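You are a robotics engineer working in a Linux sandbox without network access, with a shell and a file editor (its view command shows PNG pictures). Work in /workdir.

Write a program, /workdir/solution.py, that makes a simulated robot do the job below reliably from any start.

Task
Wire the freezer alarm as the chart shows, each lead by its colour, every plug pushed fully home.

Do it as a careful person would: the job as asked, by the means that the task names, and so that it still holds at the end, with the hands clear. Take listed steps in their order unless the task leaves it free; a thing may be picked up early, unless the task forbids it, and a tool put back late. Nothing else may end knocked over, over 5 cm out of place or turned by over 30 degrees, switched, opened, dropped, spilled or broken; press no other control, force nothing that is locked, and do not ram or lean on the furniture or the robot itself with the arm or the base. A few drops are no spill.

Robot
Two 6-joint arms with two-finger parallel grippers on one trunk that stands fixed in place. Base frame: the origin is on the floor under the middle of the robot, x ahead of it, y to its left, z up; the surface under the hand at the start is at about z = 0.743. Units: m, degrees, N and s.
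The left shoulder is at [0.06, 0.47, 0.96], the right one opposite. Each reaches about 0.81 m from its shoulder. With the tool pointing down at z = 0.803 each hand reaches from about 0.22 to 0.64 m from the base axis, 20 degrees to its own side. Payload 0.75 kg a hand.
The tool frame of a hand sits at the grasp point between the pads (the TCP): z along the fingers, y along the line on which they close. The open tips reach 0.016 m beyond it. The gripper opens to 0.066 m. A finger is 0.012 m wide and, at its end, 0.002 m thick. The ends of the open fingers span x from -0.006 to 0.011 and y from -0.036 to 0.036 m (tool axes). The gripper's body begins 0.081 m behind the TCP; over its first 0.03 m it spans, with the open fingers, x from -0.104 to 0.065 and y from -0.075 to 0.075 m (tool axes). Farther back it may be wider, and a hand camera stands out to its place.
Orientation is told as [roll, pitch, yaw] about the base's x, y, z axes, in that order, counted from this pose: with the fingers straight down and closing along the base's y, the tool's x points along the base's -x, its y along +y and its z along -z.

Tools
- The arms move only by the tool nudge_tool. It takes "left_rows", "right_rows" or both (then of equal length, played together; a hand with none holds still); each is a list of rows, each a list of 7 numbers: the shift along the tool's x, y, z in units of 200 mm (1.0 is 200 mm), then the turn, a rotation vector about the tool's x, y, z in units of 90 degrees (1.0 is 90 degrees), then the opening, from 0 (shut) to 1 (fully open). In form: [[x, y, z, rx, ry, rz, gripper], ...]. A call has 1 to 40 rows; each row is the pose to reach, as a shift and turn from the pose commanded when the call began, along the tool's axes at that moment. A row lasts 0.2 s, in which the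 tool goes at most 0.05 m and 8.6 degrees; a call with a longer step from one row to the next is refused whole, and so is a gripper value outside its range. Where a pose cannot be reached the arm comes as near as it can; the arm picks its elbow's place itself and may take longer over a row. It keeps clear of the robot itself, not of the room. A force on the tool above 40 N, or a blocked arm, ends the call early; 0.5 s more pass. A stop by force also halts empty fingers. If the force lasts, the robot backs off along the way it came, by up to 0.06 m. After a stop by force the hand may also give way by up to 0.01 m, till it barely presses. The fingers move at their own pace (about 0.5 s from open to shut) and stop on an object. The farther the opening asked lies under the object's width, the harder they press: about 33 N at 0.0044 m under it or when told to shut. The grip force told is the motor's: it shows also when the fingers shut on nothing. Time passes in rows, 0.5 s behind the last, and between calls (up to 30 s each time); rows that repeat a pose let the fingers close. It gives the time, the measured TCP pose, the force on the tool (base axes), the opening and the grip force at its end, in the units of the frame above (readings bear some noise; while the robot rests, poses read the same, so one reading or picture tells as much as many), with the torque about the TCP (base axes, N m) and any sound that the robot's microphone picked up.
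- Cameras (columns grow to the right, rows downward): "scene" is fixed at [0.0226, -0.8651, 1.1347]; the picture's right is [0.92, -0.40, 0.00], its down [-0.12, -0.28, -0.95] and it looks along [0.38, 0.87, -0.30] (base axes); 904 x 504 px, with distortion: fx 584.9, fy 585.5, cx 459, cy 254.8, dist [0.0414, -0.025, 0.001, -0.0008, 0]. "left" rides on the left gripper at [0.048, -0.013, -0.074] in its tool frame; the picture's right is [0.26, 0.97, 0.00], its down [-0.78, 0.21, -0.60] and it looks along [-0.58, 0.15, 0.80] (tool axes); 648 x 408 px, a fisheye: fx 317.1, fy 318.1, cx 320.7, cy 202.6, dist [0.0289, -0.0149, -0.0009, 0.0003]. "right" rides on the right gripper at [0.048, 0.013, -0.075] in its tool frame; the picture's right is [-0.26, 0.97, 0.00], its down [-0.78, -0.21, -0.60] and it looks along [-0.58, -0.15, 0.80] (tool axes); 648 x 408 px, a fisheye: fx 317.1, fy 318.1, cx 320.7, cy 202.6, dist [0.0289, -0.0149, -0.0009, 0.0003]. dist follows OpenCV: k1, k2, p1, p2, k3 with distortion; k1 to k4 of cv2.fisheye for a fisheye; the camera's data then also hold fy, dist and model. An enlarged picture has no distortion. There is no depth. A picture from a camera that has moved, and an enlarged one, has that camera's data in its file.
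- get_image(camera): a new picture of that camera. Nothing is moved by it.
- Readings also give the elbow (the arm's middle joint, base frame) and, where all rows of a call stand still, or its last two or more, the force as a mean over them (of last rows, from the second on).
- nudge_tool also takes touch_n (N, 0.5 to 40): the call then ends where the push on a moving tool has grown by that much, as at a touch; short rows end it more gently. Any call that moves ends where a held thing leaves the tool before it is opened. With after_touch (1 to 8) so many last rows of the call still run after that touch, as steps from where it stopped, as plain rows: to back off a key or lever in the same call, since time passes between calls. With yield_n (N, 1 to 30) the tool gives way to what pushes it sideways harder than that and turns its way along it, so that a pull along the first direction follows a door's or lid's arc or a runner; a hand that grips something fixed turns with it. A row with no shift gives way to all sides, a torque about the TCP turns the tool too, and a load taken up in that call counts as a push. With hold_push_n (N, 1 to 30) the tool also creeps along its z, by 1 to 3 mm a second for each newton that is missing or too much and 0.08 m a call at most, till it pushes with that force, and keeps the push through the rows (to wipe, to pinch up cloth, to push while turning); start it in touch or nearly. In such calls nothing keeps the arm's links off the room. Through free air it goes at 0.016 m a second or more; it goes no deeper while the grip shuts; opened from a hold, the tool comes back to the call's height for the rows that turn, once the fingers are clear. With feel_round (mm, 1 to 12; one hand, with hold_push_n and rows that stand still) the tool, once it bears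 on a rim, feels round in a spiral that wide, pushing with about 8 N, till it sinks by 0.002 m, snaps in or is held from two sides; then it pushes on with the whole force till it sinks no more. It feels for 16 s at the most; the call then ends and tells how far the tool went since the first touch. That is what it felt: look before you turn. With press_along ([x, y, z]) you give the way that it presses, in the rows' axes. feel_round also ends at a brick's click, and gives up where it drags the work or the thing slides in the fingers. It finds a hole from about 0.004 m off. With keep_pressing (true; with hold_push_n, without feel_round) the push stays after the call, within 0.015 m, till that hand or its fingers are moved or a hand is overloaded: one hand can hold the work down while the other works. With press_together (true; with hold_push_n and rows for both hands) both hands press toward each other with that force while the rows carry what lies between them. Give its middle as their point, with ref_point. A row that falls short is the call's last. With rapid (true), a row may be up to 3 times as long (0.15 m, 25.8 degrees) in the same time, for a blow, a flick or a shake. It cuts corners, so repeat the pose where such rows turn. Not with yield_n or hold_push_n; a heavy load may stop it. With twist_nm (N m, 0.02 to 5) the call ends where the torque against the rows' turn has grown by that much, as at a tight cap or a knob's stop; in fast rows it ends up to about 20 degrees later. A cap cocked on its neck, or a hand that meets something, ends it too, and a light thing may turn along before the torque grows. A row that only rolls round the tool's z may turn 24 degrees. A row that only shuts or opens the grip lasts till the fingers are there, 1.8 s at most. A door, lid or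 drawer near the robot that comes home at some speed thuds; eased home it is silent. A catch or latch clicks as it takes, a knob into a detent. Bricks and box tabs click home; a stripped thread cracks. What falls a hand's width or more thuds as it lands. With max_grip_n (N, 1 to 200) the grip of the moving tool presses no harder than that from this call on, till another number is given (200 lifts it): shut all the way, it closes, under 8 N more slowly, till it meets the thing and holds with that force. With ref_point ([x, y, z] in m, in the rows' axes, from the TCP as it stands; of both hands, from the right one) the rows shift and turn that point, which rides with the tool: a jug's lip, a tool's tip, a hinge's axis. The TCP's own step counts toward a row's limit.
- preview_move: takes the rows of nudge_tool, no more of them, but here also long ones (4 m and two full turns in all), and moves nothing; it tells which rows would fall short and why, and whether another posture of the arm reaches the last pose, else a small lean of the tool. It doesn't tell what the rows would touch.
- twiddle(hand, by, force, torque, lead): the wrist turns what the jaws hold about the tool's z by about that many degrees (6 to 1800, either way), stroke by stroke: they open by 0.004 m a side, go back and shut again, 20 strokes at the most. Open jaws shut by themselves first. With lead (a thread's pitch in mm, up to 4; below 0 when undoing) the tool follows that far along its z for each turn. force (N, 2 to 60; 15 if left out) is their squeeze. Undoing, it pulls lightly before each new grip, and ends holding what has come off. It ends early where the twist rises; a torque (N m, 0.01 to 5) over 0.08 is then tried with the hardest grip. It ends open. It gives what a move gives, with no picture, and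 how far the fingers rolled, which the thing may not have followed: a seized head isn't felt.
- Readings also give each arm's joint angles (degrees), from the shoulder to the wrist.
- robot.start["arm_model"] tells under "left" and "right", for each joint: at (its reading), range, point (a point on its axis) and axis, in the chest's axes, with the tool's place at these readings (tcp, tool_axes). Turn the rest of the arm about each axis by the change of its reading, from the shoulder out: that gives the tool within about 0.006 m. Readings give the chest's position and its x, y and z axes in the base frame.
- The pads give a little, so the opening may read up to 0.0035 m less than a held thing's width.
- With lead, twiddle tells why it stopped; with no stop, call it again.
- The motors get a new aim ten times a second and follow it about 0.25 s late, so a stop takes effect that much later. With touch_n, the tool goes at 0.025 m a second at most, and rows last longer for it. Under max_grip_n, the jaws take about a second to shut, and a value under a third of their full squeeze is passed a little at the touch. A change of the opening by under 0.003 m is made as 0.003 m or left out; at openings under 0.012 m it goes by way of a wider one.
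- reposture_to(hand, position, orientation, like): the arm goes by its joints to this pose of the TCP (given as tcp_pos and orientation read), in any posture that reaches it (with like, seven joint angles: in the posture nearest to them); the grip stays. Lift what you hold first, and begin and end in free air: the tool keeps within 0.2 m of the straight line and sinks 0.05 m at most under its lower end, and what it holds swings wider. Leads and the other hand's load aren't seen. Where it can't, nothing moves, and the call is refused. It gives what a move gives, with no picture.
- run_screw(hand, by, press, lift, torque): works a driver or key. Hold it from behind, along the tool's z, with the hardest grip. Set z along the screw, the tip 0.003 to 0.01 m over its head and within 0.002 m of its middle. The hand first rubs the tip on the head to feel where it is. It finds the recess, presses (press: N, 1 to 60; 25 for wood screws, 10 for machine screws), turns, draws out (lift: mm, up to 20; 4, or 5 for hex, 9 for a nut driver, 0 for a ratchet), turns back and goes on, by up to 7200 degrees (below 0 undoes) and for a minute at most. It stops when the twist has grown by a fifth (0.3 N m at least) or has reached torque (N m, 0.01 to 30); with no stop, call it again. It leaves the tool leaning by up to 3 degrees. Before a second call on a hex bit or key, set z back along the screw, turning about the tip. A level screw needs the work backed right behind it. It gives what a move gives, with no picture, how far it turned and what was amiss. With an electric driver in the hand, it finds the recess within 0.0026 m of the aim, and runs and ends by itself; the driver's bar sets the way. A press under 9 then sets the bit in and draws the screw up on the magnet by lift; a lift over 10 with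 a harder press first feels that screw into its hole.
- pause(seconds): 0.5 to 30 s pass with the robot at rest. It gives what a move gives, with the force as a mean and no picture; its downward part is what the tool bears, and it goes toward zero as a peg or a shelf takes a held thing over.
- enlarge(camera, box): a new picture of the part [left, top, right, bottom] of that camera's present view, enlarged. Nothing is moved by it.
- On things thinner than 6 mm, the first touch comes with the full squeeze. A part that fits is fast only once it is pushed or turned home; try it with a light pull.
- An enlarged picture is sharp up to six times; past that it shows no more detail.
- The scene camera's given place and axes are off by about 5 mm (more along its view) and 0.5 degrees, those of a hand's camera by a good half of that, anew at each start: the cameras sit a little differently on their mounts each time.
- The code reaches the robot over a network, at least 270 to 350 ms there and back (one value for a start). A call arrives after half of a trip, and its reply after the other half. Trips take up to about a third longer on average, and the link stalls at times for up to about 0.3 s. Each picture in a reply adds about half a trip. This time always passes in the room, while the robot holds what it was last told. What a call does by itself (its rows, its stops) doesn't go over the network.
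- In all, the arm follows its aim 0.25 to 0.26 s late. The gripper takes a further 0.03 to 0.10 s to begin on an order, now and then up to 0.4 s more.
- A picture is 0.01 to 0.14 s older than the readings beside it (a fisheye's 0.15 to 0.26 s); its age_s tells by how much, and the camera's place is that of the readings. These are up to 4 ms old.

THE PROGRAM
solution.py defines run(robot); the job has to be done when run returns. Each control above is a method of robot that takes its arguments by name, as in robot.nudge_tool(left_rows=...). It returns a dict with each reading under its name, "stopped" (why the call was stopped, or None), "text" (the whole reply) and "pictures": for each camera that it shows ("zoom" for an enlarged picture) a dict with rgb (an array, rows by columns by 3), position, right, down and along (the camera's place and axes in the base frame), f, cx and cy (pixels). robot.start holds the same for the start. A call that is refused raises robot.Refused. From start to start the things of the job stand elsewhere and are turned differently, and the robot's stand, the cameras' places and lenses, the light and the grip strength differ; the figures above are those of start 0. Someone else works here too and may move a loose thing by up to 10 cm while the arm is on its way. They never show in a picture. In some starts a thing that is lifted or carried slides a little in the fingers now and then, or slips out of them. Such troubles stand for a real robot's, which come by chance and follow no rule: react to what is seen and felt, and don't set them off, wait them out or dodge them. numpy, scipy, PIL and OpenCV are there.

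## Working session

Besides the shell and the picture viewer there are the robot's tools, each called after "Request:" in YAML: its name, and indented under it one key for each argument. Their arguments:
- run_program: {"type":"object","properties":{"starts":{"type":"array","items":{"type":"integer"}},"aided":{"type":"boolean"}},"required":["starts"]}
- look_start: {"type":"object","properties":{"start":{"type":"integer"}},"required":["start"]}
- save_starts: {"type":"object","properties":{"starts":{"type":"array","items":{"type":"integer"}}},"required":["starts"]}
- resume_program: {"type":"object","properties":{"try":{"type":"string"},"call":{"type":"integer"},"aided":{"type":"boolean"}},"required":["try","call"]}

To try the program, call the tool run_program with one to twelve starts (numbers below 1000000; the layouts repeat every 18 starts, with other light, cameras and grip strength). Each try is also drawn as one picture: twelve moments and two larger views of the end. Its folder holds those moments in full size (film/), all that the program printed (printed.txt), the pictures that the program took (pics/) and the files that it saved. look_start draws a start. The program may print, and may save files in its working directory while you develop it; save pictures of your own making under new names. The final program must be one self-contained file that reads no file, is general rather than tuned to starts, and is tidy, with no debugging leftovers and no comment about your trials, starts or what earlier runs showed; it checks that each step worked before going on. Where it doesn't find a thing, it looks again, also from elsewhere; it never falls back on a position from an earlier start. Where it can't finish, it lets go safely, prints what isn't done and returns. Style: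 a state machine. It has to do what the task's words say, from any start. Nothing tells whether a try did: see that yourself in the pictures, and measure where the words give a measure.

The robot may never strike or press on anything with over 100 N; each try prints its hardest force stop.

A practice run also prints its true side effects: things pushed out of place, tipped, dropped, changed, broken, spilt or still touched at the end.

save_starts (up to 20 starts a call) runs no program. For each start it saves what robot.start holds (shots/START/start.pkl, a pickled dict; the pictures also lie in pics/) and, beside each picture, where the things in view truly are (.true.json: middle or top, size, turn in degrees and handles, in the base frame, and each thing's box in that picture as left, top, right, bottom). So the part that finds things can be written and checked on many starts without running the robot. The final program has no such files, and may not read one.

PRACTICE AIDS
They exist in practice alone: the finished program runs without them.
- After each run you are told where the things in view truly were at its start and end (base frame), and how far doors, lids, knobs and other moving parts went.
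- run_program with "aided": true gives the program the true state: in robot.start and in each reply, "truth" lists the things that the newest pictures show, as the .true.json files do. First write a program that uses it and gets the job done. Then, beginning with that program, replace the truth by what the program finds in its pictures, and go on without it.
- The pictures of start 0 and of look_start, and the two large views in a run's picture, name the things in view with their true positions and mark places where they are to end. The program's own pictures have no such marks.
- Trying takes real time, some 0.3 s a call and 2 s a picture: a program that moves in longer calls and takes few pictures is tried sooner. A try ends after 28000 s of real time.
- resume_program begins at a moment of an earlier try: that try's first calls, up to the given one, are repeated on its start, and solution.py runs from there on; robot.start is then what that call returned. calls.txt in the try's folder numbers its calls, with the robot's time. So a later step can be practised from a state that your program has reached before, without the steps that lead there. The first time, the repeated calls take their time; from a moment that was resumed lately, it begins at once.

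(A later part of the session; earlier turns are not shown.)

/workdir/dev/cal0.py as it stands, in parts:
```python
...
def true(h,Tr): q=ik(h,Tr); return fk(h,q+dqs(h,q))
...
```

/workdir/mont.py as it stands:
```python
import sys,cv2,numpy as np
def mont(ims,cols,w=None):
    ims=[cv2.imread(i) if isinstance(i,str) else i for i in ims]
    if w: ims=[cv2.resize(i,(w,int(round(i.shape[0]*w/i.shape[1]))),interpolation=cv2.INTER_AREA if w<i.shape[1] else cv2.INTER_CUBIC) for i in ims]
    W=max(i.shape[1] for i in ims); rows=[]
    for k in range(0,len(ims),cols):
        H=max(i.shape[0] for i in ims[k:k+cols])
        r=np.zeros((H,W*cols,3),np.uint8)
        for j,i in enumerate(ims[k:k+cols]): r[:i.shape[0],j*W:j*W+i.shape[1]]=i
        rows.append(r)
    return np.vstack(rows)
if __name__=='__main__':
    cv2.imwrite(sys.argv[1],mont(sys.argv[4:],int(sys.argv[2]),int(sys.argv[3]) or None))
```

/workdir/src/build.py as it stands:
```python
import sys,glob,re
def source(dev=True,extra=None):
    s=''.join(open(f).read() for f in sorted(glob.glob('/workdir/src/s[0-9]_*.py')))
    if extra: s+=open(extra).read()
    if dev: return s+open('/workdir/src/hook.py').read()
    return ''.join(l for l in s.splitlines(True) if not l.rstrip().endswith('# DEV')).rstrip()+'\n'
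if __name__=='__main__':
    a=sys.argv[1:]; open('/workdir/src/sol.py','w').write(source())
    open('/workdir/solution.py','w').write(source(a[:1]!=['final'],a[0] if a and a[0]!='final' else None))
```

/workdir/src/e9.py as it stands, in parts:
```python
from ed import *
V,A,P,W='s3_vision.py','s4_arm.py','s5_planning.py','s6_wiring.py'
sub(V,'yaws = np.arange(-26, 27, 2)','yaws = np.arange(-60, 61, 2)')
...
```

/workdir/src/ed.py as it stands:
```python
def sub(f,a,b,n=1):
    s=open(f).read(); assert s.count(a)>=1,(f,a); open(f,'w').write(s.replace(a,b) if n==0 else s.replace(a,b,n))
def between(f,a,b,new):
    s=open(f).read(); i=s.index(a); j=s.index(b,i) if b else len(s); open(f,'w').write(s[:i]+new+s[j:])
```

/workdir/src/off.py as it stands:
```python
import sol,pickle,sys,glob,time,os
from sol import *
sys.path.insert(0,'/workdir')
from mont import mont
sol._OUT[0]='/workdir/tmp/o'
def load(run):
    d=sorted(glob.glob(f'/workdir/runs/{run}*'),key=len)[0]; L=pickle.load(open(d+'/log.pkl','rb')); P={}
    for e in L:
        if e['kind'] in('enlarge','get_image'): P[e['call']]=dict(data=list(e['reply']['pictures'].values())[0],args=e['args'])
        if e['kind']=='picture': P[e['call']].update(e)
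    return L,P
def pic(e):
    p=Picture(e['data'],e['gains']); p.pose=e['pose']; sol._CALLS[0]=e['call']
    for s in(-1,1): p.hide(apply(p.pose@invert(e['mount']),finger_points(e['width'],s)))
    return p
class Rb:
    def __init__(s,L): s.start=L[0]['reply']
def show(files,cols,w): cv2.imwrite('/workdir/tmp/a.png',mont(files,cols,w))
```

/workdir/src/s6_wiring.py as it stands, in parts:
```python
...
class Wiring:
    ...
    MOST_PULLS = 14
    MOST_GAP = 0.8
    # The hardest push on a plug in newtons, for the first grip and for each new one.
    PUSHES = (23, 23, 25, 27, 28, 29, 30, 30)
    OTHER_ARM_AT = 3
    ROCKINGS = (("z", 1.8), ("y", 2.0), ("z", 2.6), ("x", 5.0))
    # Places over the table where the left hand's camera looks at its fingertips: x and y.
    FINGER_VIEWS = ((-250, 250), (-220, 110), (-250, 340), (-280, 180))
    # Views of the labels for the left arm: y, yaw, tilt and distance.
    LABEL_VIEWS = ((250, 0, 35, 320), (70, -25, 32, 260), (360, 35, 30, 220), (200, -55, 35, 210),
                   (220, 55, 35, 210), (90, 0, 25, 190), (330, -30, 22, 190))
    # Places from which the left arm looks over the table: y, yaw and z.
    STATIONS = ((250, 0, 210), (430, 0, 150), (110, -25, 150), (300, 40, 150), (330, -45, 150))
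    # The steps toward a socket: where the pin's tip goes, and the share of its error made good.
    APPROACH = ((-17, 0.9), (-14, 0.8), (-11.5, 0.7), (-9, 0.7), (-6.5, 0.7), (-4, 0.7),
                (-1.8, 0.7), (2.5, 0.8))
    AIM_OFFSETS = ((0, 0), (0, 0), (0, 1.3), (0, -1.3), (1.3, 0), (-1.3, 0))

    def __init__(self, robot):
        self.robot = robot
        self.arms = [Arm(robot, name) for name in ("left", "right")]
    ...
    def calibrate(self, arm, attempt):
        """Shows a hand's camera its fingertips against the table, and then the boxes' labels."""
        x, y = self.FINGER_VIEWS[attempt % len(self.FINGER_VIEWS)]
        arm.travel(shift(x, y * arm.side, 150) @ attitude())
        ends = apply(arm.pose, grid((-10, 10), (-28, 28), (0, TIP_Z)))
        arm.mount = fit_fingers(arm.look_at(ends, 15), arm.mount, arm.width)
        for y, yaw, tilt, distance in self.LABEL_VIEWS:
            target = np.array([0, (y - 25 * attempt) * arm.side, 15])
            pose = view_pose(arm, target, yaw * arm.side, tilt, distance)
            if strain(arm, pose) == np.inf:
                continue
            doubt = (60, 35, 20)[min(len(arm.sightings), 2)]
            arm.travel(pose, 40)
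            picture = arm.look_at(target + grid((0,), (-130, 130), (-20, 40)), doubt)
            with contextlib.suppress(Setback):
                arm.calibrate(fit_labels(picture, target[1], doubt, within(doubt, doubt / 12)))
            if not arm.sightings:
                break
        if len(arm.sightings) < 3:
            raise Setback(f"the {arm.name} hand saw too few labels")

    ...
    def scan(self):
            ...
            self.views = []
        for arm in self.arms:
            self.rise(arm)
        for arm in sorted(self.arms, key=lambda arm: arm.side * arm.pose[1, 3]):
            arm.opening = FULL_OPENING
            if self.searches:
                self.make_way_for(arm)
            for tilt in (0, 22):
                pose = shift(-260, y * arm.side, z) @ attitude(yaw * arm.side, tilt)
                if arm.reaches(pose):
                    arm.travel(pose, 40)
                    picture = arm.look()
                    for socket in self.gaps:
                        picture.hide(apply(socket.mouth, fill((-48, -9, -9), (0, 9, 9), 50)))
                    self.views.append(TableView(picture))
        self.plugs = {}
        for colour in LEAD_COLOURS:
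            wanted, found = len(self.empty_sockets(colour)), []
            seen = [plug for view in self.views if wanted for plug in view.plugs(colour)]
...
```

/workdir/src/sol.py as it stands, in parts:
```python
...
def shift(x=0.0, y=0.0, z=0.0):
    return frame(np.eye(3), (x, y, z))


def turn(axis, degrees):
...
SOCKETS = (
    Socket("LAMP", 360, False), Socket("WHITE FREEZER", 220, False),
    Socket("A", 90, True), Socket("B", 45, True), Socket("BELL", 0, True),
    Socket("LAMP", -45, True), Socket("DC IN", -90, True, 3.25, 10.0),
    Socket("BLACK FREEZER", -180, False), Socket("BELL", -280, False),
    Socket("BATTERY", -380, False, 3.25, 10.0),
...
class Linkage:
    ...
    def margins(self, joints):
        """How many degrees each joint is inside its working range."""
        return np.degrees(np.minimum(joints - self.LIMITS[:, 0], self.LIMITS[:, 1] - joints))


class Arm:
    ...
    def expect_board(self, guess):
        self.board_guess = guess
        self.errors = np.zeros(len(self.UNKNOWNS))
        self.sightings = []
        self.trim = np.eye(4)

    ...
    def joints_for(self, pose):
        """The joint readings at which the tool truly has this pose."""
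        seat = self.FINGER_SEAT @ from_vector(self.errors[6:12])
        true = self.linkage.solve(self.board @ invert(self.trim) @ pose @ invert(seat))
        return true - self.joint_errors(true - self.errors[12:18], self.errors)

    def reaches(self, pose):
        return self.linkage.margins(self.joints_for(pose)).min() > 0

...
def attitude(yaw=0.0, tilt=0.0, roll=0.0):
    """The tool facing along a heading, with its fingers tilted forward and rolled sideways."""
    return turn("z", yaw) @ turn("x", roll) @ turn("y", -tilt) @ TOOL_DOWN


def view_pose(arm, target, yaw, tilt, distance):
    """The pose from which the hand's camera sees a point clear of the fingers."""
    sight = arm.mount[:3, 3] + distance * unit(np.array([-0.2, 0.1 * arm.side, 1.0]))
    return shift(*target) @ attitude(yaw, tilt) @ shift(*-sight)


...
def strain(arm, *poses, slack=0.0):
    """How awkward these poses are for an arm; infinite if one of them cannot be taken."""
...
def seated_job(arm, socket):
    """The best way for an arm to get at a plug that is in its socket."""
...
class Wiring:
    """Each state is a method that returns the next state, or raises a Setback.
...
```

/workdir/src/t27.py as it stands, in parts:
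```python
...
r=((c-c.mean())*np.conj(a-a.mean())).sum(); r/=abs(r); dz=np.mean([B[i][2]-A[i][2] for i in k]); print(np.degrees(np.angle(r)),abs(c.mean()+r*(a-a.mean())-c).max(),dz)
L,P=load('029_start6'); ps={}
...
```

```bash
cd /workdir && ls shots | tr '\n' ' ' && ls shots/504/pics && python3 -c "
import json,glob
f=sorted(glob.glob('shots/504/pics/*scene*.true.json'))[0]
d=json.load(open(f)); print(json.dumps(d)[:1500])"; cat src/t22.py | head -40
```

```text
0 1 10 11 114 12 13 132 14 15 150 16 168 17 186 2 204 222 24 240 258 276 294 3 312 330 348 36 366 37 38 384 39 4 40 402 41 42 420 43 44 45 46 47 48 49 5 50 504 505 506 507 508 509 51 511 512 513 514 515 516 517 518 519 52 520 521 522 523 524 53 6 60 7 78 8 9 96 000_left.json
000_left.png
000_left.true.json
000_right.json
000_right.png
000_right.true.json
000_scene.json
000_scene.png
000_scene.true.json
{"time_s": 0.0, "things": [{"name": "green lead", "centre": [0.351, -0.156, 0.75], "corners": [[0.336, -0.385, 0.754], [0.367, 0.074, 0.754], [0.367, 0.074, 0.754], [0.336, -0.385, 0.754]], "top_z": 0.754, "box": [433, 257, 507, 372]}, {"name": "green plug", "centre": [0.368, 0.098, 0.754], "size": [0.013, 0.013, 0.052], "yaw": -4.0, "tilt": 90, "foot_top_z": [0.747, 0.761], "box": [427, 248, 435, 258]}, {"name": "green plug", "centre": [0.335, -0.409, 0.754], "size": [0.013, 0.013, 0.052], "yaw": 176.0, "tilt": 90, "foot_top_z": [0.747, 0.761], "box": [505, 372, 517, 389]}, {"name": "yellow lead", "centre": [0.437, 0.157, 0.75], "corners": [[0.464, 0.345, 0.754], [0.464, 0.345, 0.754], [0.409, -0.031, 0.754], [0.409, -0.031, 0.754]], "top_z": 0.754, "box": [437, 226, 465, 274]}, {"name": "yellow plug", "centre": [0.468, 0.369, 0.754], "size": [0.013, 0.013, 0.052], "yaw": -8.0, "tilt": 90, "foot_top_z": [0.747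, 0.761]}, {"name": "yellow plug", "centre": [0.406, -0.054, 0.754], "size": [0.013, 0.013, 0.052], "yaw": 172.0, "tilt": 90, "foot_top_z": [0.747, 0.761], "box": [463, 273, 471, 287]}, {"name": "purple lead", "centre": [0.46, -0.188, 0.75], "corners": [[0.446, -0.417, 0.754], [0.476, 0.042, 0.754], [0.476, 0.042, 0.754], [0.446, -0.417, 0.754]], "top_z": 0.754, "box": [474, 253, 555, 367]}, {"name": "purple plug", "centre": [0.478, 0.066, 0.754], "size": [0.013, 0.013, 0.052], "yaw": -4.0, "tilt": 90, "foot_top_z": [0.747, 0.761], "box": [467, 243, 475, 255]}, {"name":
from off import *
import re,sys,glob
rows=[]
for d in sorted(glob.glob('/workdir/runs/'+sys.argv[1])):
    run=d.split('/')[-1]; L,P=load(run)
    T={e['call']:e['reply'].get('truth') for e in L if 'reply' in e}
    B={e['call']:e['board'] for e in L if e['kind']=='picture'}
    S={};push=False
    for l in open(d+'/printed.txt'):
        if re.match(r'#\d+ +push',l): push=True
        m=re.match(r'#(\d+) SEATED (.*) \[ *(\S+)',l)
        if m:
            c=int(m[1]); s=[s for s in SOCKETS if str(s)==m[2]][0]; b=B[c]
            ps=[np.array(t['centre'])*1000 for t in (T[c] or []) if 'plug' in t.get('name',t.get('what','')) ]
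            if ps:
                p=min(ps,key=lambda p:np.linalg.norm(apply(invert(b),p)-(-14,s.y,0)))
                if np.linalg.norm(apply(invert(b),p)-(-14,s.y,0))<25: S.setdefault(s,[]).append((float(m[3]),p@B[min(k for k in B if k>50)][:3,0],push))
            push=False
    for s,v in S.items():
        for a,b in zip(v,v[1:]): rows.append((b[2],b[0]-a[0],b[1]-a[1]))
r=np.array(rows)
for push in (0,1):
    x=r[r[:,0]==push]
    for lo,hi in ((-9,-.45),(-.45,-.15),(-.15,.15),(.15,.45),(.45,9)):
        y=x[(x[:,1]>lo)&(x[:,1]<=hi)]
        if len(y): print('after push' if push else 'at rest',lo,hi,len(y),'seen %.2f true %.2f'%(y[:,1].mean(),y[:,2].mean()))
```

```bash
cd /workdir && cat > stands.py <<'E'
import json,glob,collections
rows=collections.defaultdict(list)
for d in glob.glob('shots/*'):
    s=int(d.split('/')[-1]); th=[]
    for f in glob.glob(d+'/pics/*.true.json'): th+=json.load(open(f))['things']
    a=[t for t in th if 'alarm' in t['name'].lower() and 'yaw' in t]
    rows[s%18].append((s,a[0]['centre'],a[0]['yaw']) if a else (s,None,None))
for k in sorted(rows):
    if k!=6: print(k,' | '.join(f"{s}: {c[0]*1000:.0f},{c[1]*1000:.0f} {y:.0f}" if c else f"{s}: -" for s,c,y in sorted(rows[k],key=lambda r:r[0])))
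E
python3 stands.py
```

```text
0 0: - | 36: - | 504: - | 522: -
1 1: - | 37: - | 505: - | 523: -
2 2: - | 38: - | 506: - | 524: -
3 3: - | 39: - | 507: -
4 4: - | 40: - | 508: -
5 5: - | 41: - | 509: -
7 7: - | 43: - | 511: -
8 8: - | 44: - | 512: -
9 9: - | 45: - | 513: -
10 10: - | 46: - | 514: -
11 11: - | 47: - | 515: -
12 12: - | 48: - | 516: -
13 13: - | 49: - | 517: -
14 14: - | 50: - | 518: -
15 15: - | 51: - | 519: -
16 16: - | 52: - | 520: -
17 17: - | 53: - | 521: -
```

```bash
cd /workdir && python3 -c "
import json,glob
for t in json.load(open('shots/504/pics/000_scene.true.json'))['things']:
    if 'lead' not in t['name'] and 'plug' not in t['name']: print(t)
"
```

```text
(no output)
```

```bash
cd /workdir && cat > stands.py <<'E'
import json,glob,collections,numpy as np
rows=collections.defaultdict(list)
for d in glob.glob('shots/*'):
    s=int(d.split('/')[-1])
    a=[t for t in json.load(open(d+'/pics/000_scene.true.json'))['things'] if 'lead' in t['name']]
    p=[t for t in json.load(open(d+'/pics/000_scene.true.json'))['things'] if 'plug' in t['name']]
    y=np.degrees(np.angle(np.mean([np.exp(2j*np.radians(t['yaw'])) for t in p])))/2
    rows[s%18].append((s,np.mean([t['centre'] for t in a],0),y))
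for k in sorted(rows):
    if k!=6: print(k,' | '.join(f"{c[0]*1000:.0f},{c[1]*1000:.0f} {y:.0f}" for s,c,y in sorted(rows[k],key=lambda r:r[0])))
E
python3 stands.py
```

```text
0 412,-26 -9 | 412,-26 -9 | 412,-26 -9 | 412,-26 -9
1 363,2 7 | 363,2 7 | 363,2 7 | 363,2 7
2 409,-150 0 | 409,-150 0 | 409,-150 0 | 409,-150 0
3 353,30 9 | 353,30 9 | 395,87 9
4 355,17 -8 | 355,17 -8 | 355,17 -8
5 403,-59 -0 | 403,-59 -0 | 403,-59 -0
7 396,10 -4 | 396,10 -4 | 396,10 -4
8 406,50 6 | 406,50 6 | 406,50 6
9 367,-8 15 | 367,-8 15 | 367,-8 15
10 349,-25 -3 | 349,-25 -3 | 349,-25 -3
11 406,-77 -5 | 406,-77 -5 | 406,-77 -5
12 412,-138 -6 | 412,-138 -6 | 412,-138 -6
13 339,95 8 | 339,95 8 | 339,95 8
14 352,-178 -9 | 352,-178 -9 | 352,-178 -9
15 391,-82 -1 | 391,-82 -1 | 391,-82 -1
16 429,-19 -10 | 429,-19 -10 | 429,-19 -10
17 325,-11 3 | 325,-11 3 | 325,-11 3
```

Request:
save_starts:
  starts: [525,526,527,529,530,531,532,533,534,535,536,537,538,539,540,541,542,543,544,545]

```text
shots/525: start.pkl, pics/000_scene.true.json, pics/000_right.true.json, pics/000_left.true.json
shots/526: start.pkl, pics/000_scene.true.json, pics/000_right.true.json, pics/000_left.true.json
shots/527: start.pkl, pics/000_scene.true.json, pics/000_right.true.json, pics/000_left.true.json
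shots/529: start.pkl, pics/000_scene.true.json, pics/000_right.true.json, pics/000_left.true.json
shots/530: start.pkl, pics/000_scene.true.json, pics/000_right.true.json, pics/000_left.true.json
shots/531: start.pkl, pics/000_scene.true.json, pics/000_right.true.json, pics/000_left.true.json
shots/532: start.pkl, pics/000_scene.true.json, pics/000_right.true.json, pics/000_left.true.json
shots/533: start.pkl, pics/000_scene.true.json, pics/000_right.true.json, pics/000_left.true.json
shots/534: start.pkl, pics/000_scene.true.json, pics/000_right.true.json, pics/000_left.true.json
shots/535: start.pkl, pics/000_scene.true.json, pics/000_right.true.json, pics/000_left.true.json
shots/536: start.pkl, pics/000_scene.true.json, pics/000_right.true.json, pics/000_left.true.json
shots/537: start.pkl, pics/000_scene.true.json, pics/000_right.true.json, pics/000_left.true.json
shots/538: start.pkl, pics/000_scene.true.json, pics/000_right.true.json, pics/000_left.true.json
shots/539: start.pkl, pics/000_scene.true.json, pics/000_right.true.json, pics/000_left.true.json
shots/540: start.pkl, pics/000_scene.true.json, pics/000_right.true.json, pics/000_left.true.json
shots/541: start.pkl, pics/000_scene.true.json, pics/000_right.true.json, pics/000_left.true.json
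shots/542: start.pkl, pics/000_scene.true.json, pics/000_right.true.json, pics/000_left.true.json
shots/543: start.pkl, pics/000_scene.true.json, pics/000_right.true.json, pics/000_left.true.json
shots/544: start.pkl, pics/000_scene.true.json, pics/000_right.true.json, pics/000_left.true.json
shots/545: start.pkl, pics/000_scene.true.json, pics/000_right.true.json, pics/000_left.true.json
```

Request:
save_starts:
  starts: [547,548,549,550,551,552,553,554,555,556,557,558,559,560,561,562,563,565,566,567]

```text
shots/547: start.pkl, pics/000_scene.true.json, pics/000_right.true.json, pics/000_left.true.json
shots/548: start.pkl, pics/000_scene.true.json, pics/000_right.true.json, pics/000_left.true.json
shots/549: start.pkl, pics/000_scene.true.json, pics/000_right.true.json, pics/000_left.true.json
shots/550: start.pkl, pics/000_scene.true.json, pics/000_right.true.json, pics/000_left.true.json
shots/551: start.pkl, pics/000_scene.true.json, pics/000_right.true.json, pics/000_left.true.json
shots/552: start.pkl, pics/000_scene.true.json, pics/000_right.true.json, pics/000_left.true.json
shots/553: start.pkl, pics/000_scene.true.json, pics/000_right.true.json, pics/000_left.true.json
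shots/554: start.pkl, pics/000_scene.true.json, pics/000_right.true.json, pics/000_left.true.json
shots/555: start.pkl, pics/000_scene.true.json, pics/000_right.true.json, pics/000_left.true.json
shots/556: start.pkl, pics/000_scene.true.json, pics/000_right.true.json, pics/000_left.true.json
shots/557: start.pkl, pics/000_scene.true.json, pics/000_right.true.json, pics/000_left.true.json
shots/558: start.pkl, pics/000_scene.true.json, pics/000_right.true.json, pics/000_left.true.json
shots/559: start.pkl, pics/000_scene.true.json, pics/000_right.true.json, pics/000_left.true.json
shots/560: start.pkl, pics/000_scene.true.json, pics/000_right.true.json, pics/000_left.true.json
shots/561: start.pkl, pics/000_scene.true.json, pics/000_right.true.json, pics/000_left.true.json
shots/562: start.pkl, pics/000_scene.true.json, pics/000_right.true.json, pics/000_left.true.json
shots/563: start.pkl, pics/000_scene.true.json, pics/000_right.true.json, pics/000_left.true.json
shots/565: start.pkl, pics/000_scene.true.json, pics/000_right.true.json, pics/000_left.true.json
shots/566: start.pkl, pics/000_scene.true.json, pics/000_right.true.json, pics/000_left.true.json
shots/567: start.pkl, pics/000_scene.true.json, pics/000_right.true.json, pics/000_left.true.json
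```

Request:
save_starts:
  starts: [568,569,570,571,572,573,574,575,579,597,615,633,651,669,687,705,723,741,759,777]

```text
shots/568: start.pkl, pics/000_scene.true.json, pics/000_right.true.json, pics/000_left.true.json
shots/569: start.pkl, pics/000_scene.true.json, pics/000_right.true.json, pics/000_left.true.json
shots/570: start.pkl, pics/000_scene.true.json, pics/000_right.true.json, pics/000_left.true.json
shots/571: start.pkl, pics/000_scene.true.json, pics/000_right.true.json, pics/000_left.true.json
shots/572: start.pkl, pics/000_scene.true.json, pics/000_right.true.json, pics/000_left.true.json
shots/573: start.pkl, pics/000_scene.true.json, pics/000_right.true.json, pics/000_left.true.json
shots/574: start.pkl, pics/000_scene.true.json, pics/000_right.true.json, pics/000_left.true.json
shots/575: start.pkl, pics/000_scene.true.json, pics/000_right.true.json, pics/000_left.true.json
shots/579: start.pkl, pics/000_scene.true.json, pics/000_right.true.json, pics/000_left.true.json
shots/597: start.pkl, pics/000_scene.true.json, pics/000_right.true.json, pics/000_left.true.json
shots/615: start.pkl, pics/000_scene.true.json, pics/000_right.true.json, pics/000_left.true.json
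shots/633: start.pkl, pics/000_scene.true.json, pics/000_right.true.json, pics/000_left.true.json
shots/651: start.pkl, pics/000_scene.true.json, pics/000_right.true.json, pics/000_left.true.json
shots/669: start.pkl, pics/000_scene.true.json, pics/000_right.true.json, pics/000_left.true.json
shots/687: start.pkl, pics/000_scene.true.json, pics/000_right.true.json, pics/000_left.true.json
shots/705: start.pkl, pics/000_scene.true.json, pics/000_right.true.json, pics/000_left.true.json
shots/723: start.pkl, pics/000_scene.true.json, pics/000_right.true.json, pics/000_left.true.json
shots/741: start.pkl, pics/000_scene.true.json, pics/000_right.true.json, pics/000_left.true.json
shots/759: start.pkl, pics/000_scene.true.json, pics/000_right.true.json, pics/000_left.true.json
shots/777: start.pkl, pics/000_scene.true.json, pics/000_right.true.json, pics/000_left.true.json
```

```bash
cd /workdir && cat >> stands.py <<'E'
print()
for k in sorted(rows):
    g=collections.defaultdict(list)
    for s,c,y in sorted(rows[k],key=lambda r:r[0]): g[f"{c[0]*1000:.0f},{c[1]*1000:.0f} {y:.0f}"].append(s)
    if len(g)>1: print(k,dict(g))
E
python3 stands.py | sed -n '/^$/,$p'
```

```text
3 {'353,30 9': [3, 39, 525, 543, 561, 579, 597, 615, 633, 651, 669, 687, 705, 723, 759], '395,87 9': [507, 741, 777]}
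6 {'384,24 -5': [6, 96, 114, 204], '445,20 -49': [24, 78, 150, 168, 186, 240, 276, 312, 366], '379,-76 -5': [42, 60, 132, 222, 258, 294, 330, 348, 384, 402, 420]}
7 {'396,10 -4': [7, 43, 511, 529, 565], '409,109 -4': [547]}
17 {'325,-11 3': [17, 53, 521, 557, 575], '379,-56 3': [539]}
```

```bash
cd /workdir/src && cat off.py && cat t27.py && cat > t29.py <<'E'
import pickle,sys
from sol import *
from multiprocessing import Pool
class R: 
    start=pickle.load(open('/workdir/shots/0/start.pkl','rb'))
    class Refused(Exception): pass
w=Wiring(R)
def test(p):
    x,y,yaw=p
    for a in w.arms: a.expect_board(shift(x,y,785)@turn('z',yaw))
    bad=[s.y for s in SOCKETS if all(seated_job(a,s).cost==np.inf for a in w.arms)]
    lab=[sum(strain(a,view_pose(a,np.array([0,yy*a.side,15]),yw*a.side,t,d))<np.inf for yy,yw,t,d in w.LABEL_VIEWS) for a in w.arms]
    fin=[''.join('1' if a.linkage.margins(a.joints_for(shift(fx,fy*a.side,150)@attitude())).min()>-2.5 else '0' for fx,fy in w.FINGER_VIEWS) for a in w.arms]
    st=[''.join(str(sum(a.reaches(shift(-260,yy*a.side,z)@attitude(yw*a.side,t)) for t in (0,22))) for yy,yw,z in w.STATIONS) for a in w.arms]
    return p,bad,lab,fin,st
if __name__=='__main__':
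    ps=list(itertools.product((440,480,520,560,600),(-180,-90,0,90,180),(-30,-20,-10,0,10,20,30)))
    with Pool(4) as P: res=P.map(test,ps)
    ok=[r for r in res if not r[1]]
    print(len(ok),'of',len(res),'reachable')
    for p,bad,lab,fin,st in ok:
        if min(lab)<5 or any(f[0]=='0' for f in fin) or any(s[0]=='0' for s in st): print(p,lab,fin,st)
    print('unreachable with |yaw|<=10:',[(p,b) for p,b,*_ in res if b and abs(p[2])<=10])
E
nproc; time python3 t29.py
```

```text
import sol,pickle,sys,glob,time,os
from sol import *
sys.path.insert(0,'/workdir')
from mont import mont
sol._OUT[0]='/workdir/tmp/o'
def load(run):
    d=sorted(glob.glob(f'/workdir/runs/{run}*'),key=len)[0]; L=pickle.load(open(d+'/log.pkl','rb')); P={}
    for e in L:
        if e['kind'] in('enlarge','get_image'): P[e['call']]=dict(data=list(e['reply']['pictures'].values())[0],args=e['args'])
        if e['kind']=='picture': P[e['call']].update(e)
    return L,P
def pic(e):
    p=Picture(e['data'],e['gains']); p.pose=e['pose']; sol._CALLS[0]=e['call']
    for s in(-1,1): p.hide(apply(p.pose@invert(e['mount']),finger_points(e['width'],s)))
    return p
class Rb:
    def __init__(s,L): s.start=L[0]['reply']
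def show(files,cols,w): cv2.imwrite('/workdir/tmp/a.png',mont(files,cols,w))
from off import *
import json
def things(n):
    T={}
    for f in glob.glob(f'/workdir/shots/{n}/pics/*.true.json'):
        j=json.load(open(f)); j=j if isinstance(j,list) else j['things']
        for t in j:
            if 'plug' not in t['name']: T[t['name']]=np.array(t['centre'])*1000
    return T
A,B=things(6),things(24); k=[k for k in A if k in B]; a=np.array([complex(*A[i][:2]) for i in k]); c=np.array([complex(*B[i][:2]) for i in k])
r=((c-c.mean())*np.conj(a-a.mean())).sum(); r/=abs(r); dz=np.mean([B[i][2]-A[i][2] for i in k]); print(np.degrees(np.angle(r)),abs(c.mean()+r*(a-a.mean())-c).max(),dz)
L,P=load('029_start6'); ps={}
for e in L[-60:]:
    for t in e.get('reply',{}).get('truth') or []:
        if 'plug' in t['name'] and 'red' not in t['name'] and t['centre'][2]>.775: ps[(t['name'],round(t['centre'][1],2))]=np.array(t['centre'])*1000
ps=np.array(sorted(ps.values(),key=lambda p:-p[1])); q=c.mean()+r*(ps[:,0]+1j*ps[:,1]-a.mean()); yaw=np.degrees(np.angle(q[0]-q[-1]))-90
print(q[0],ps[0,2]+dz,yaw)
mouth=shift(q[0].real,q[0].imag,ps[0,2]+dz)@turn('z',yaw)@shift(12)
l=Linkage(1)
for along in (-14,-20,-26,-33):
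    best=[]
    for tilt in range(30,80,2):
        for roll in range(0,70,4):
            p=mouth@turn('x',roll)@shift(along,0,-2)@attitude(0,tilt)@shift(z=-16); j=l.solve(p)
            if np.linalg.norm(l.pose(j)[:3,3]-p[:3,3])<.1: best.append((np.degrees(j[1]).round(1),tilt,roll,np.degrees(j).round()))
    print(along,min(best,key=lambda b:b[0]))
2
137 of 175 reachable
(440, -180, -10) [5, 6] ['1111', '0101'] ['22222', '00200']
(440, -180, 0) [5, 6] ['1111', '0101'] ['22222', '01200']
(440, 180, 0) [6, 5] ['0101', '1111'] ['01200', '22222']
(440, 180, 10) [6, 5] ['0101', '1111'] ['00200', '22222']
(480, -180, -10) [5, np.int64(7)] ['1111', '1101'] ['22222', '00200']
(480, -180, 0) [5, np.int64(7)] ['1011', '1111'] ['22222', '02211']
(480, -180, 10) [4, np.int64(7)] ['1011', '1111'] ['22122', '12222']
(480, -180, 20) [4, 7] ['1010', '1111'] ['22022', '22222']
(480, 180, -20) [7, 4] ['1111', '1010'] ['22222', '22022']
(480, 180, -10) [np.int64(7), 4] ['1111', '1011'] ['12222', '22122']
(480, 180, 0) [np.int64(7), 5] ['1111', '1011'] ['02211', '22222']
(480, 180, 10) [np.int64(7), 5] ['1101', '1111'] ['00200', '22222']
(520, -180, -30) [np.int64(2), np.int64(7)] ['1111', '1101'] ['22222', '20220']
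(520, -180, 10) [4, 7] ['1011', '1111'] ['22022', '22222']
(520, -180, 20) [4, 7] ['1010', '1111'] ['22022', '22222']
(520, -180, 30) [3, np.int64(7)] ['1010', '1111'] ['02012', '22222']
(520, 180, -30) [np.int64(7), 3] ['1111', '1010'] ['22222', '02012']
(520, 180, -20) [7, 4] ['1111', '1010'] ['22222', '22022']
(520, 180, -10) [7, 4] ['1111', '1011'] ['22222', '22022']
(520, 180, 30) [np.int64(7), np.int64(2)] ['1101', '1111'] ['20220', '22222']
(560, -180, -20) [np.int64(2), 7] ['1011', '1111'] ['22222', '20221']
(560, -180, -10) [4, 7] ['1011', '1111'] ['22222', '11221']
(560, -180, 0) [4, 7] ['1011', '1111'] ['22122', '22222']
(560, -180, 10) [4, 7] ['1011', '1111'] ['22022', '22222']
(560, -180, 20) [4, 7] ['1010', '1111'] ['22022', '22222']
(560, -180, 30) [3, np.int64(6)] ['0010', '1111'] ['02012', '22222']
(560, -90, -30) [np.int64(3), np.int64(7)] ['1111', '1111'] ['22222', '21222']
(560, -90, 30) [4, np.int64(6)] ['1011', '1111'] ['22022', '22222']
(560, 90, -30) [np.int64(6), 4] ['1111', '1011'] ['22222', '22022']
(560, 90, 30) [np.int64(7), np.int64(3)] ['1111', '1111'] ['21222', '22222']
(560, 180, -30) [np.int64(6), 3] ['1111', '0010'] ['22222', '02012']
(560, 180, -20) [7, 4] ['1111', '1010'] ['22222', '22022']
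(560, 180, -10) [7, 4] ['1111', '1011'] ['22222', '22022']
(560, 180, 0) [7, 4] ['1111', '1011'] ['22222', '22122']
(560, 180, 10) [7, 4] ['1111', '1011'] ['11221', '22222']
(560, 180, 20) [7, np.int64(2)] ['1111', '1011'] ['20221', '22222']
(600, -180, -10) [np.int64(3), 7] ['1011', '1111'] ['22122', '22222']
(600, -180, 0) [4, 7] ['1011', '1111'] ['22122', '22222']
(600, -180, 10) [4, 7] ['1011', '1111'] ['22022', '22222']
(600, -180, 20) [np.int64(4), 6] ['1010', '1111'] ['22022', '22222']
(600, -180, 30) [np.int64(3), 5] ['0010', '1111'] ['02012', '22222']
(600, -90, -20) [np.int64(4), np.int64(7)] ['1111', '1111'] ['22222', '21222']
(600, -90, 20) [4, np.int64(7)] ['1011', '1111'] ['22122', '22222']
(600, -90, 30) [4, 5] ['1010', '1111'] ['22022', '22222']
(600, 0, -30) [np.int64(3), np.int64(5)] ['1111', '1111'] ['22222', '22222']
(600, 0, 30) [np.int64(5), np.int64(3)] ['1111', '1111'] ['22222', '22222']
(600, 90, -30) [5, 4] ['1111', '1010'] ['22222', '22022']
(600, 90, -20) [np.int64(7), 4] ['1111', '1011'] ['22222', '22122']
(600, 90, 20) [np.int64(7), np.int64(4)] ['1111', '1111'] ['21222', '22222']
(600, 180, -30) [5, np.int64(3)] ['1111', '0010'] ['22222', '02012']
(600, 180, -20) [6, np.int64(4)] ['1111', '1010'] ['22222', '22022']
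(600, 180, -10) [7, 4] ['1111', '1011'] ['22222', '22022']
(600, 180, 0) [7, np.int64(4)] ['1111', '1011'] ['22222', '22122']
(600, 180, 10) [7, np.int64(3)] ['1111', '1011'] ['22222', '22122']
unreachable with |yaw|<=10: []
real	0m45.055s
user	1m27.672s
sys	0m0.130s
```

```bash
cd /workdir && for d in runs/03[3-8]_* runs/02[5-9]_* runs/03[0-2]_*; do s=${d##*start}; l=$(grep 'calibration left' $d/printed.txt | tail -1 | sed 's/.*calibration left//' | cut -c1-40); [ -n "$l" ] && echo "$((s%18)) $l"; done | sort -n -u -k1,1
```

```text
0  [549.86  -4.68 793.31] -5.28 [ 0.04  0.
1  [527.17 -42.18 778.67] 2.95 [ 1.24  0.4
2  [ 581.82 -107.27  776.83] 1.02 [ 0.71 -
3  [477.37  -4.2  778.73] 7.32 [ 0.44  0.4
4  [532.12 -12.57 774.22] -13.85 [ 0.62  1
5  [535.75  -3.45 794.34] -1.41 [ 0.63 -0.
6  [ 524.57 -107.25  784.63] -48.45 [ 0.15
7  [548.55  55.67 786.98] -6.98 [ 0.47  0.
8  [547.87  86.75 781.62] 8.37 [ 0.53  0.0
9  [510.83  37.25 778.76] 8.71 [ 0.63  0.3
10  [508.37   2.38 792.73] 3.19 [ 0.6  -0.0
11  [551.09 -80.08 790.4 ] -7.61 [ 0.28  0.
12  [ 537.39 -170.17  794.66] -6.73 [ 1.35 
13  [512.77  92.7  784.77] 10.93 [ 0.28  0.
14  [ 507.88 -147.88  789.74] -3.75 [ 0.31 
15  [540.75 -83.73 780.67] -1.03 [ 0.56  0.
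16  [553.26 -38.21 787.21] -7.26 [ 0.22  0.
17  [496.24   2.89 780.78] 5.82 [0.7  0.13 
```

```bash
cd /workdir && mkdir -p bak/v4 && cp src/s[0-9]_*.py bak/v4/ && cd src && cat > e10.py <<'E'
from ed import *
f='s6_wiring.py'
sub(f,'''    # Views of the labels for the left arm: y, yaw, tilt and distance.
''','''    # Views of the labels for the left arm: y, yaw, tilt and distance. The far views are for an
    # arm that reaches few of the others.
''')
sub(f,'''(90, 0, 25, 190), (330, -30, 22, 190))
''','''(90, 0, 25, 190), (330, -30, 22, 190))
    FAR_VIEWS = ((60, 0, 50, 300), (220, 20, 52, 320), (-20, -25, 48, 280))
''')
sub(f,'''        for y, yaw, tilt, distance in self.LABEL_VIEWS:
''','''        for number, (y, yaw, tilt, distance) in enumerate(self.LABEL_VIEWS + self.FAR_VIEWS):
            if number >= len(self.LABEL_VIEWS) and len(arm.sightings) >= 5:
                break
''')
sub(f,'''                pose = shift(-260, y * arm.side, z) @ attitude(yaw * arm.side, tilt)
                if arm.reaches(pose):
''','''                poses = (shift(x, y * arm.side, z) @ attitude(yaw * arm.side, tilt)
                         for x in (-260, -210, -310, -160))
                pose = next(filter(arm.reaches, poses), None)
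                if pose is not None:
''')
E
python3 e10.py && python3 build.py && sed -i "s/in w.LABEL_VIEWS)/in w.LABEL_VIEWS+w.FAR_VIEWS)/; s/sum(a.reaches(shift(-260,yy\*a.side,z)@attitude(yw\*a.side,t)) for t/sum(any(a.reaches(shift(x,yy*a.side,z)@attitude(yw*a.side,t)) for x in (-260,-210,-310,-160)) for t/; s/ps=list(\(.*\))$/ps=list(\1)+[(523,-88,-47)]/; s/ok=\[r for r in res if not r\[1\]\]/ok=[r for r in res if not r[1]]+res[-1:]; print(res[-1])/" t29.py && python3 t29.py
```

```text
((523, -88, -47), [360, 220, -380], [np.int64(4), np.int64(8)], ['1111', '1111'], ['22222', '22222'])
138 of 176 reachable
(440, -180, -10) [8, 9] ['1111', '0101'] ['22222', '11211']
(440, -180, 0) [np.int64(7), 9] ['1111', '0101'] ['22222', '12222']
(440, 180, 0) [9, np.int64(7)] ['0101', '1111'] ['12222', '22222']
(440, 180, 10) [9, 8] ['0101', '1111'] ['11211', '22222']
(480, -180, 10) [4, np.int64(9)] ['1011', '1111'] ['22122', '22222']
(480, -180, 20) [4, np.int64(10)] ['1010', '1111'] ['22022', '22222']
(480, 180, -20) [np.int64(10), 4] ['1111', '1010'] ['22222', '22022']
(480, 180, -10) [np.int64(9), 4] ['1111', '1011'] ['22222', '22122']
(520, -180, 10) [4, np.int64(9)] ['1011', '1111'] ['22022', '22222']
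(520, -180, 20) [4, np.int64(10)] ['1010', '1111'] ['22022', '22222']
(520, -180, 30) [3, np.int64(8)] ['1010', '1111'] ['12022', '22222']
(520, 180, -30) [np.int64(8), 3] ['1111', '1010'] ['22222', '12022']
(520, 180, -20) [np.int64(10), 4] ['1111', '1010'] ['22222', '22022']
(520, 180, -10) [np.int64(9), 4] ['1111', '1011'] ['22222', '22022']
(560, -180, 0) [4, np.int64(10)] ['1011', '1111'] ['22122', '22222']
(560, -180, 10) [4, np.int64(9)] ['1011', '1111'] ['22022', '22222']
(560, -180, 20) [4, np.int64(10)] ['1010', '1111'] ['22022', '22222']
(560, -180, 30) [3, np.int64(7)] ['0010', '1111'] ['02022', '22222']
(560, -90, 30) [4, np.int64(8)] ['1011', '1111'] ['22022', '22222']
(560, 90, -30) [np.int64(8), 4] ['1111', '1011'] ['22222', '22022']
(560, 180, -30) [np.int64(7), 3] ['1111', '0010'] ['22222', '02022']
(560, 180, -20) [np.int64(10), 4] ['1111', '1010'] ['22222', '22022']
(560, 180, -10) [np.int64(9), 4] ['1111', '1011'] ['22222', '22022']
(560, 180, 0) [np.int64(10), 4] ['1111', '1011'] ['22222', '22122']
(600, -180, 0) [4, np.int64(10)] ['1011', '1111'] ['22122', '22222']
(600, -180, 10) [4, np.int64(9)] ['1011', '1111'] ['22022', '22222']
(600, -180, 20) [np.int64(4), np.int64(8)] ['1010', '1111'] ['22022', '22222']
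(600, -180, 30) [np.int64(3), np.int64(7)] ['0010', '1111'] ['02012', '22222']
(600, -90, 20) [4, np.int64(10)] ['1011', '1111'] ['22122', '22222']
(600, -90, 30) [4, np.int64(7)] ['1010', '1111'] ['22022', '22222']
(600, 90, -30) [np.int64(7), 4] ['1111', '1010'] ['22222', '22022']
(600, 90, -20) [np.int64(10), 4] ['1111', '1011'] ['22222', '22122']
(600, 180, -30) [np.int64(7), np.int64(3)] ['1111', '0010'] ['22222', '02012']
(600, 180, -20) [np.int64(8), np.int64(4)] ['1111', '1010'] ['22222', '22022']
(600, 180, -10) [np.int64(9), 4] ['1111', '1011'] ['22222', '22022']
(600, 180, 0) [np.int64(10), np.int64(4)] ['1111', '1011'] ['22222', '22122']
(523, -88, -47) [np.int64(4), np.int64(8)] ['1111', '1111'] ['22222', '22222']
unreachable with |yaw|<=10: []
```

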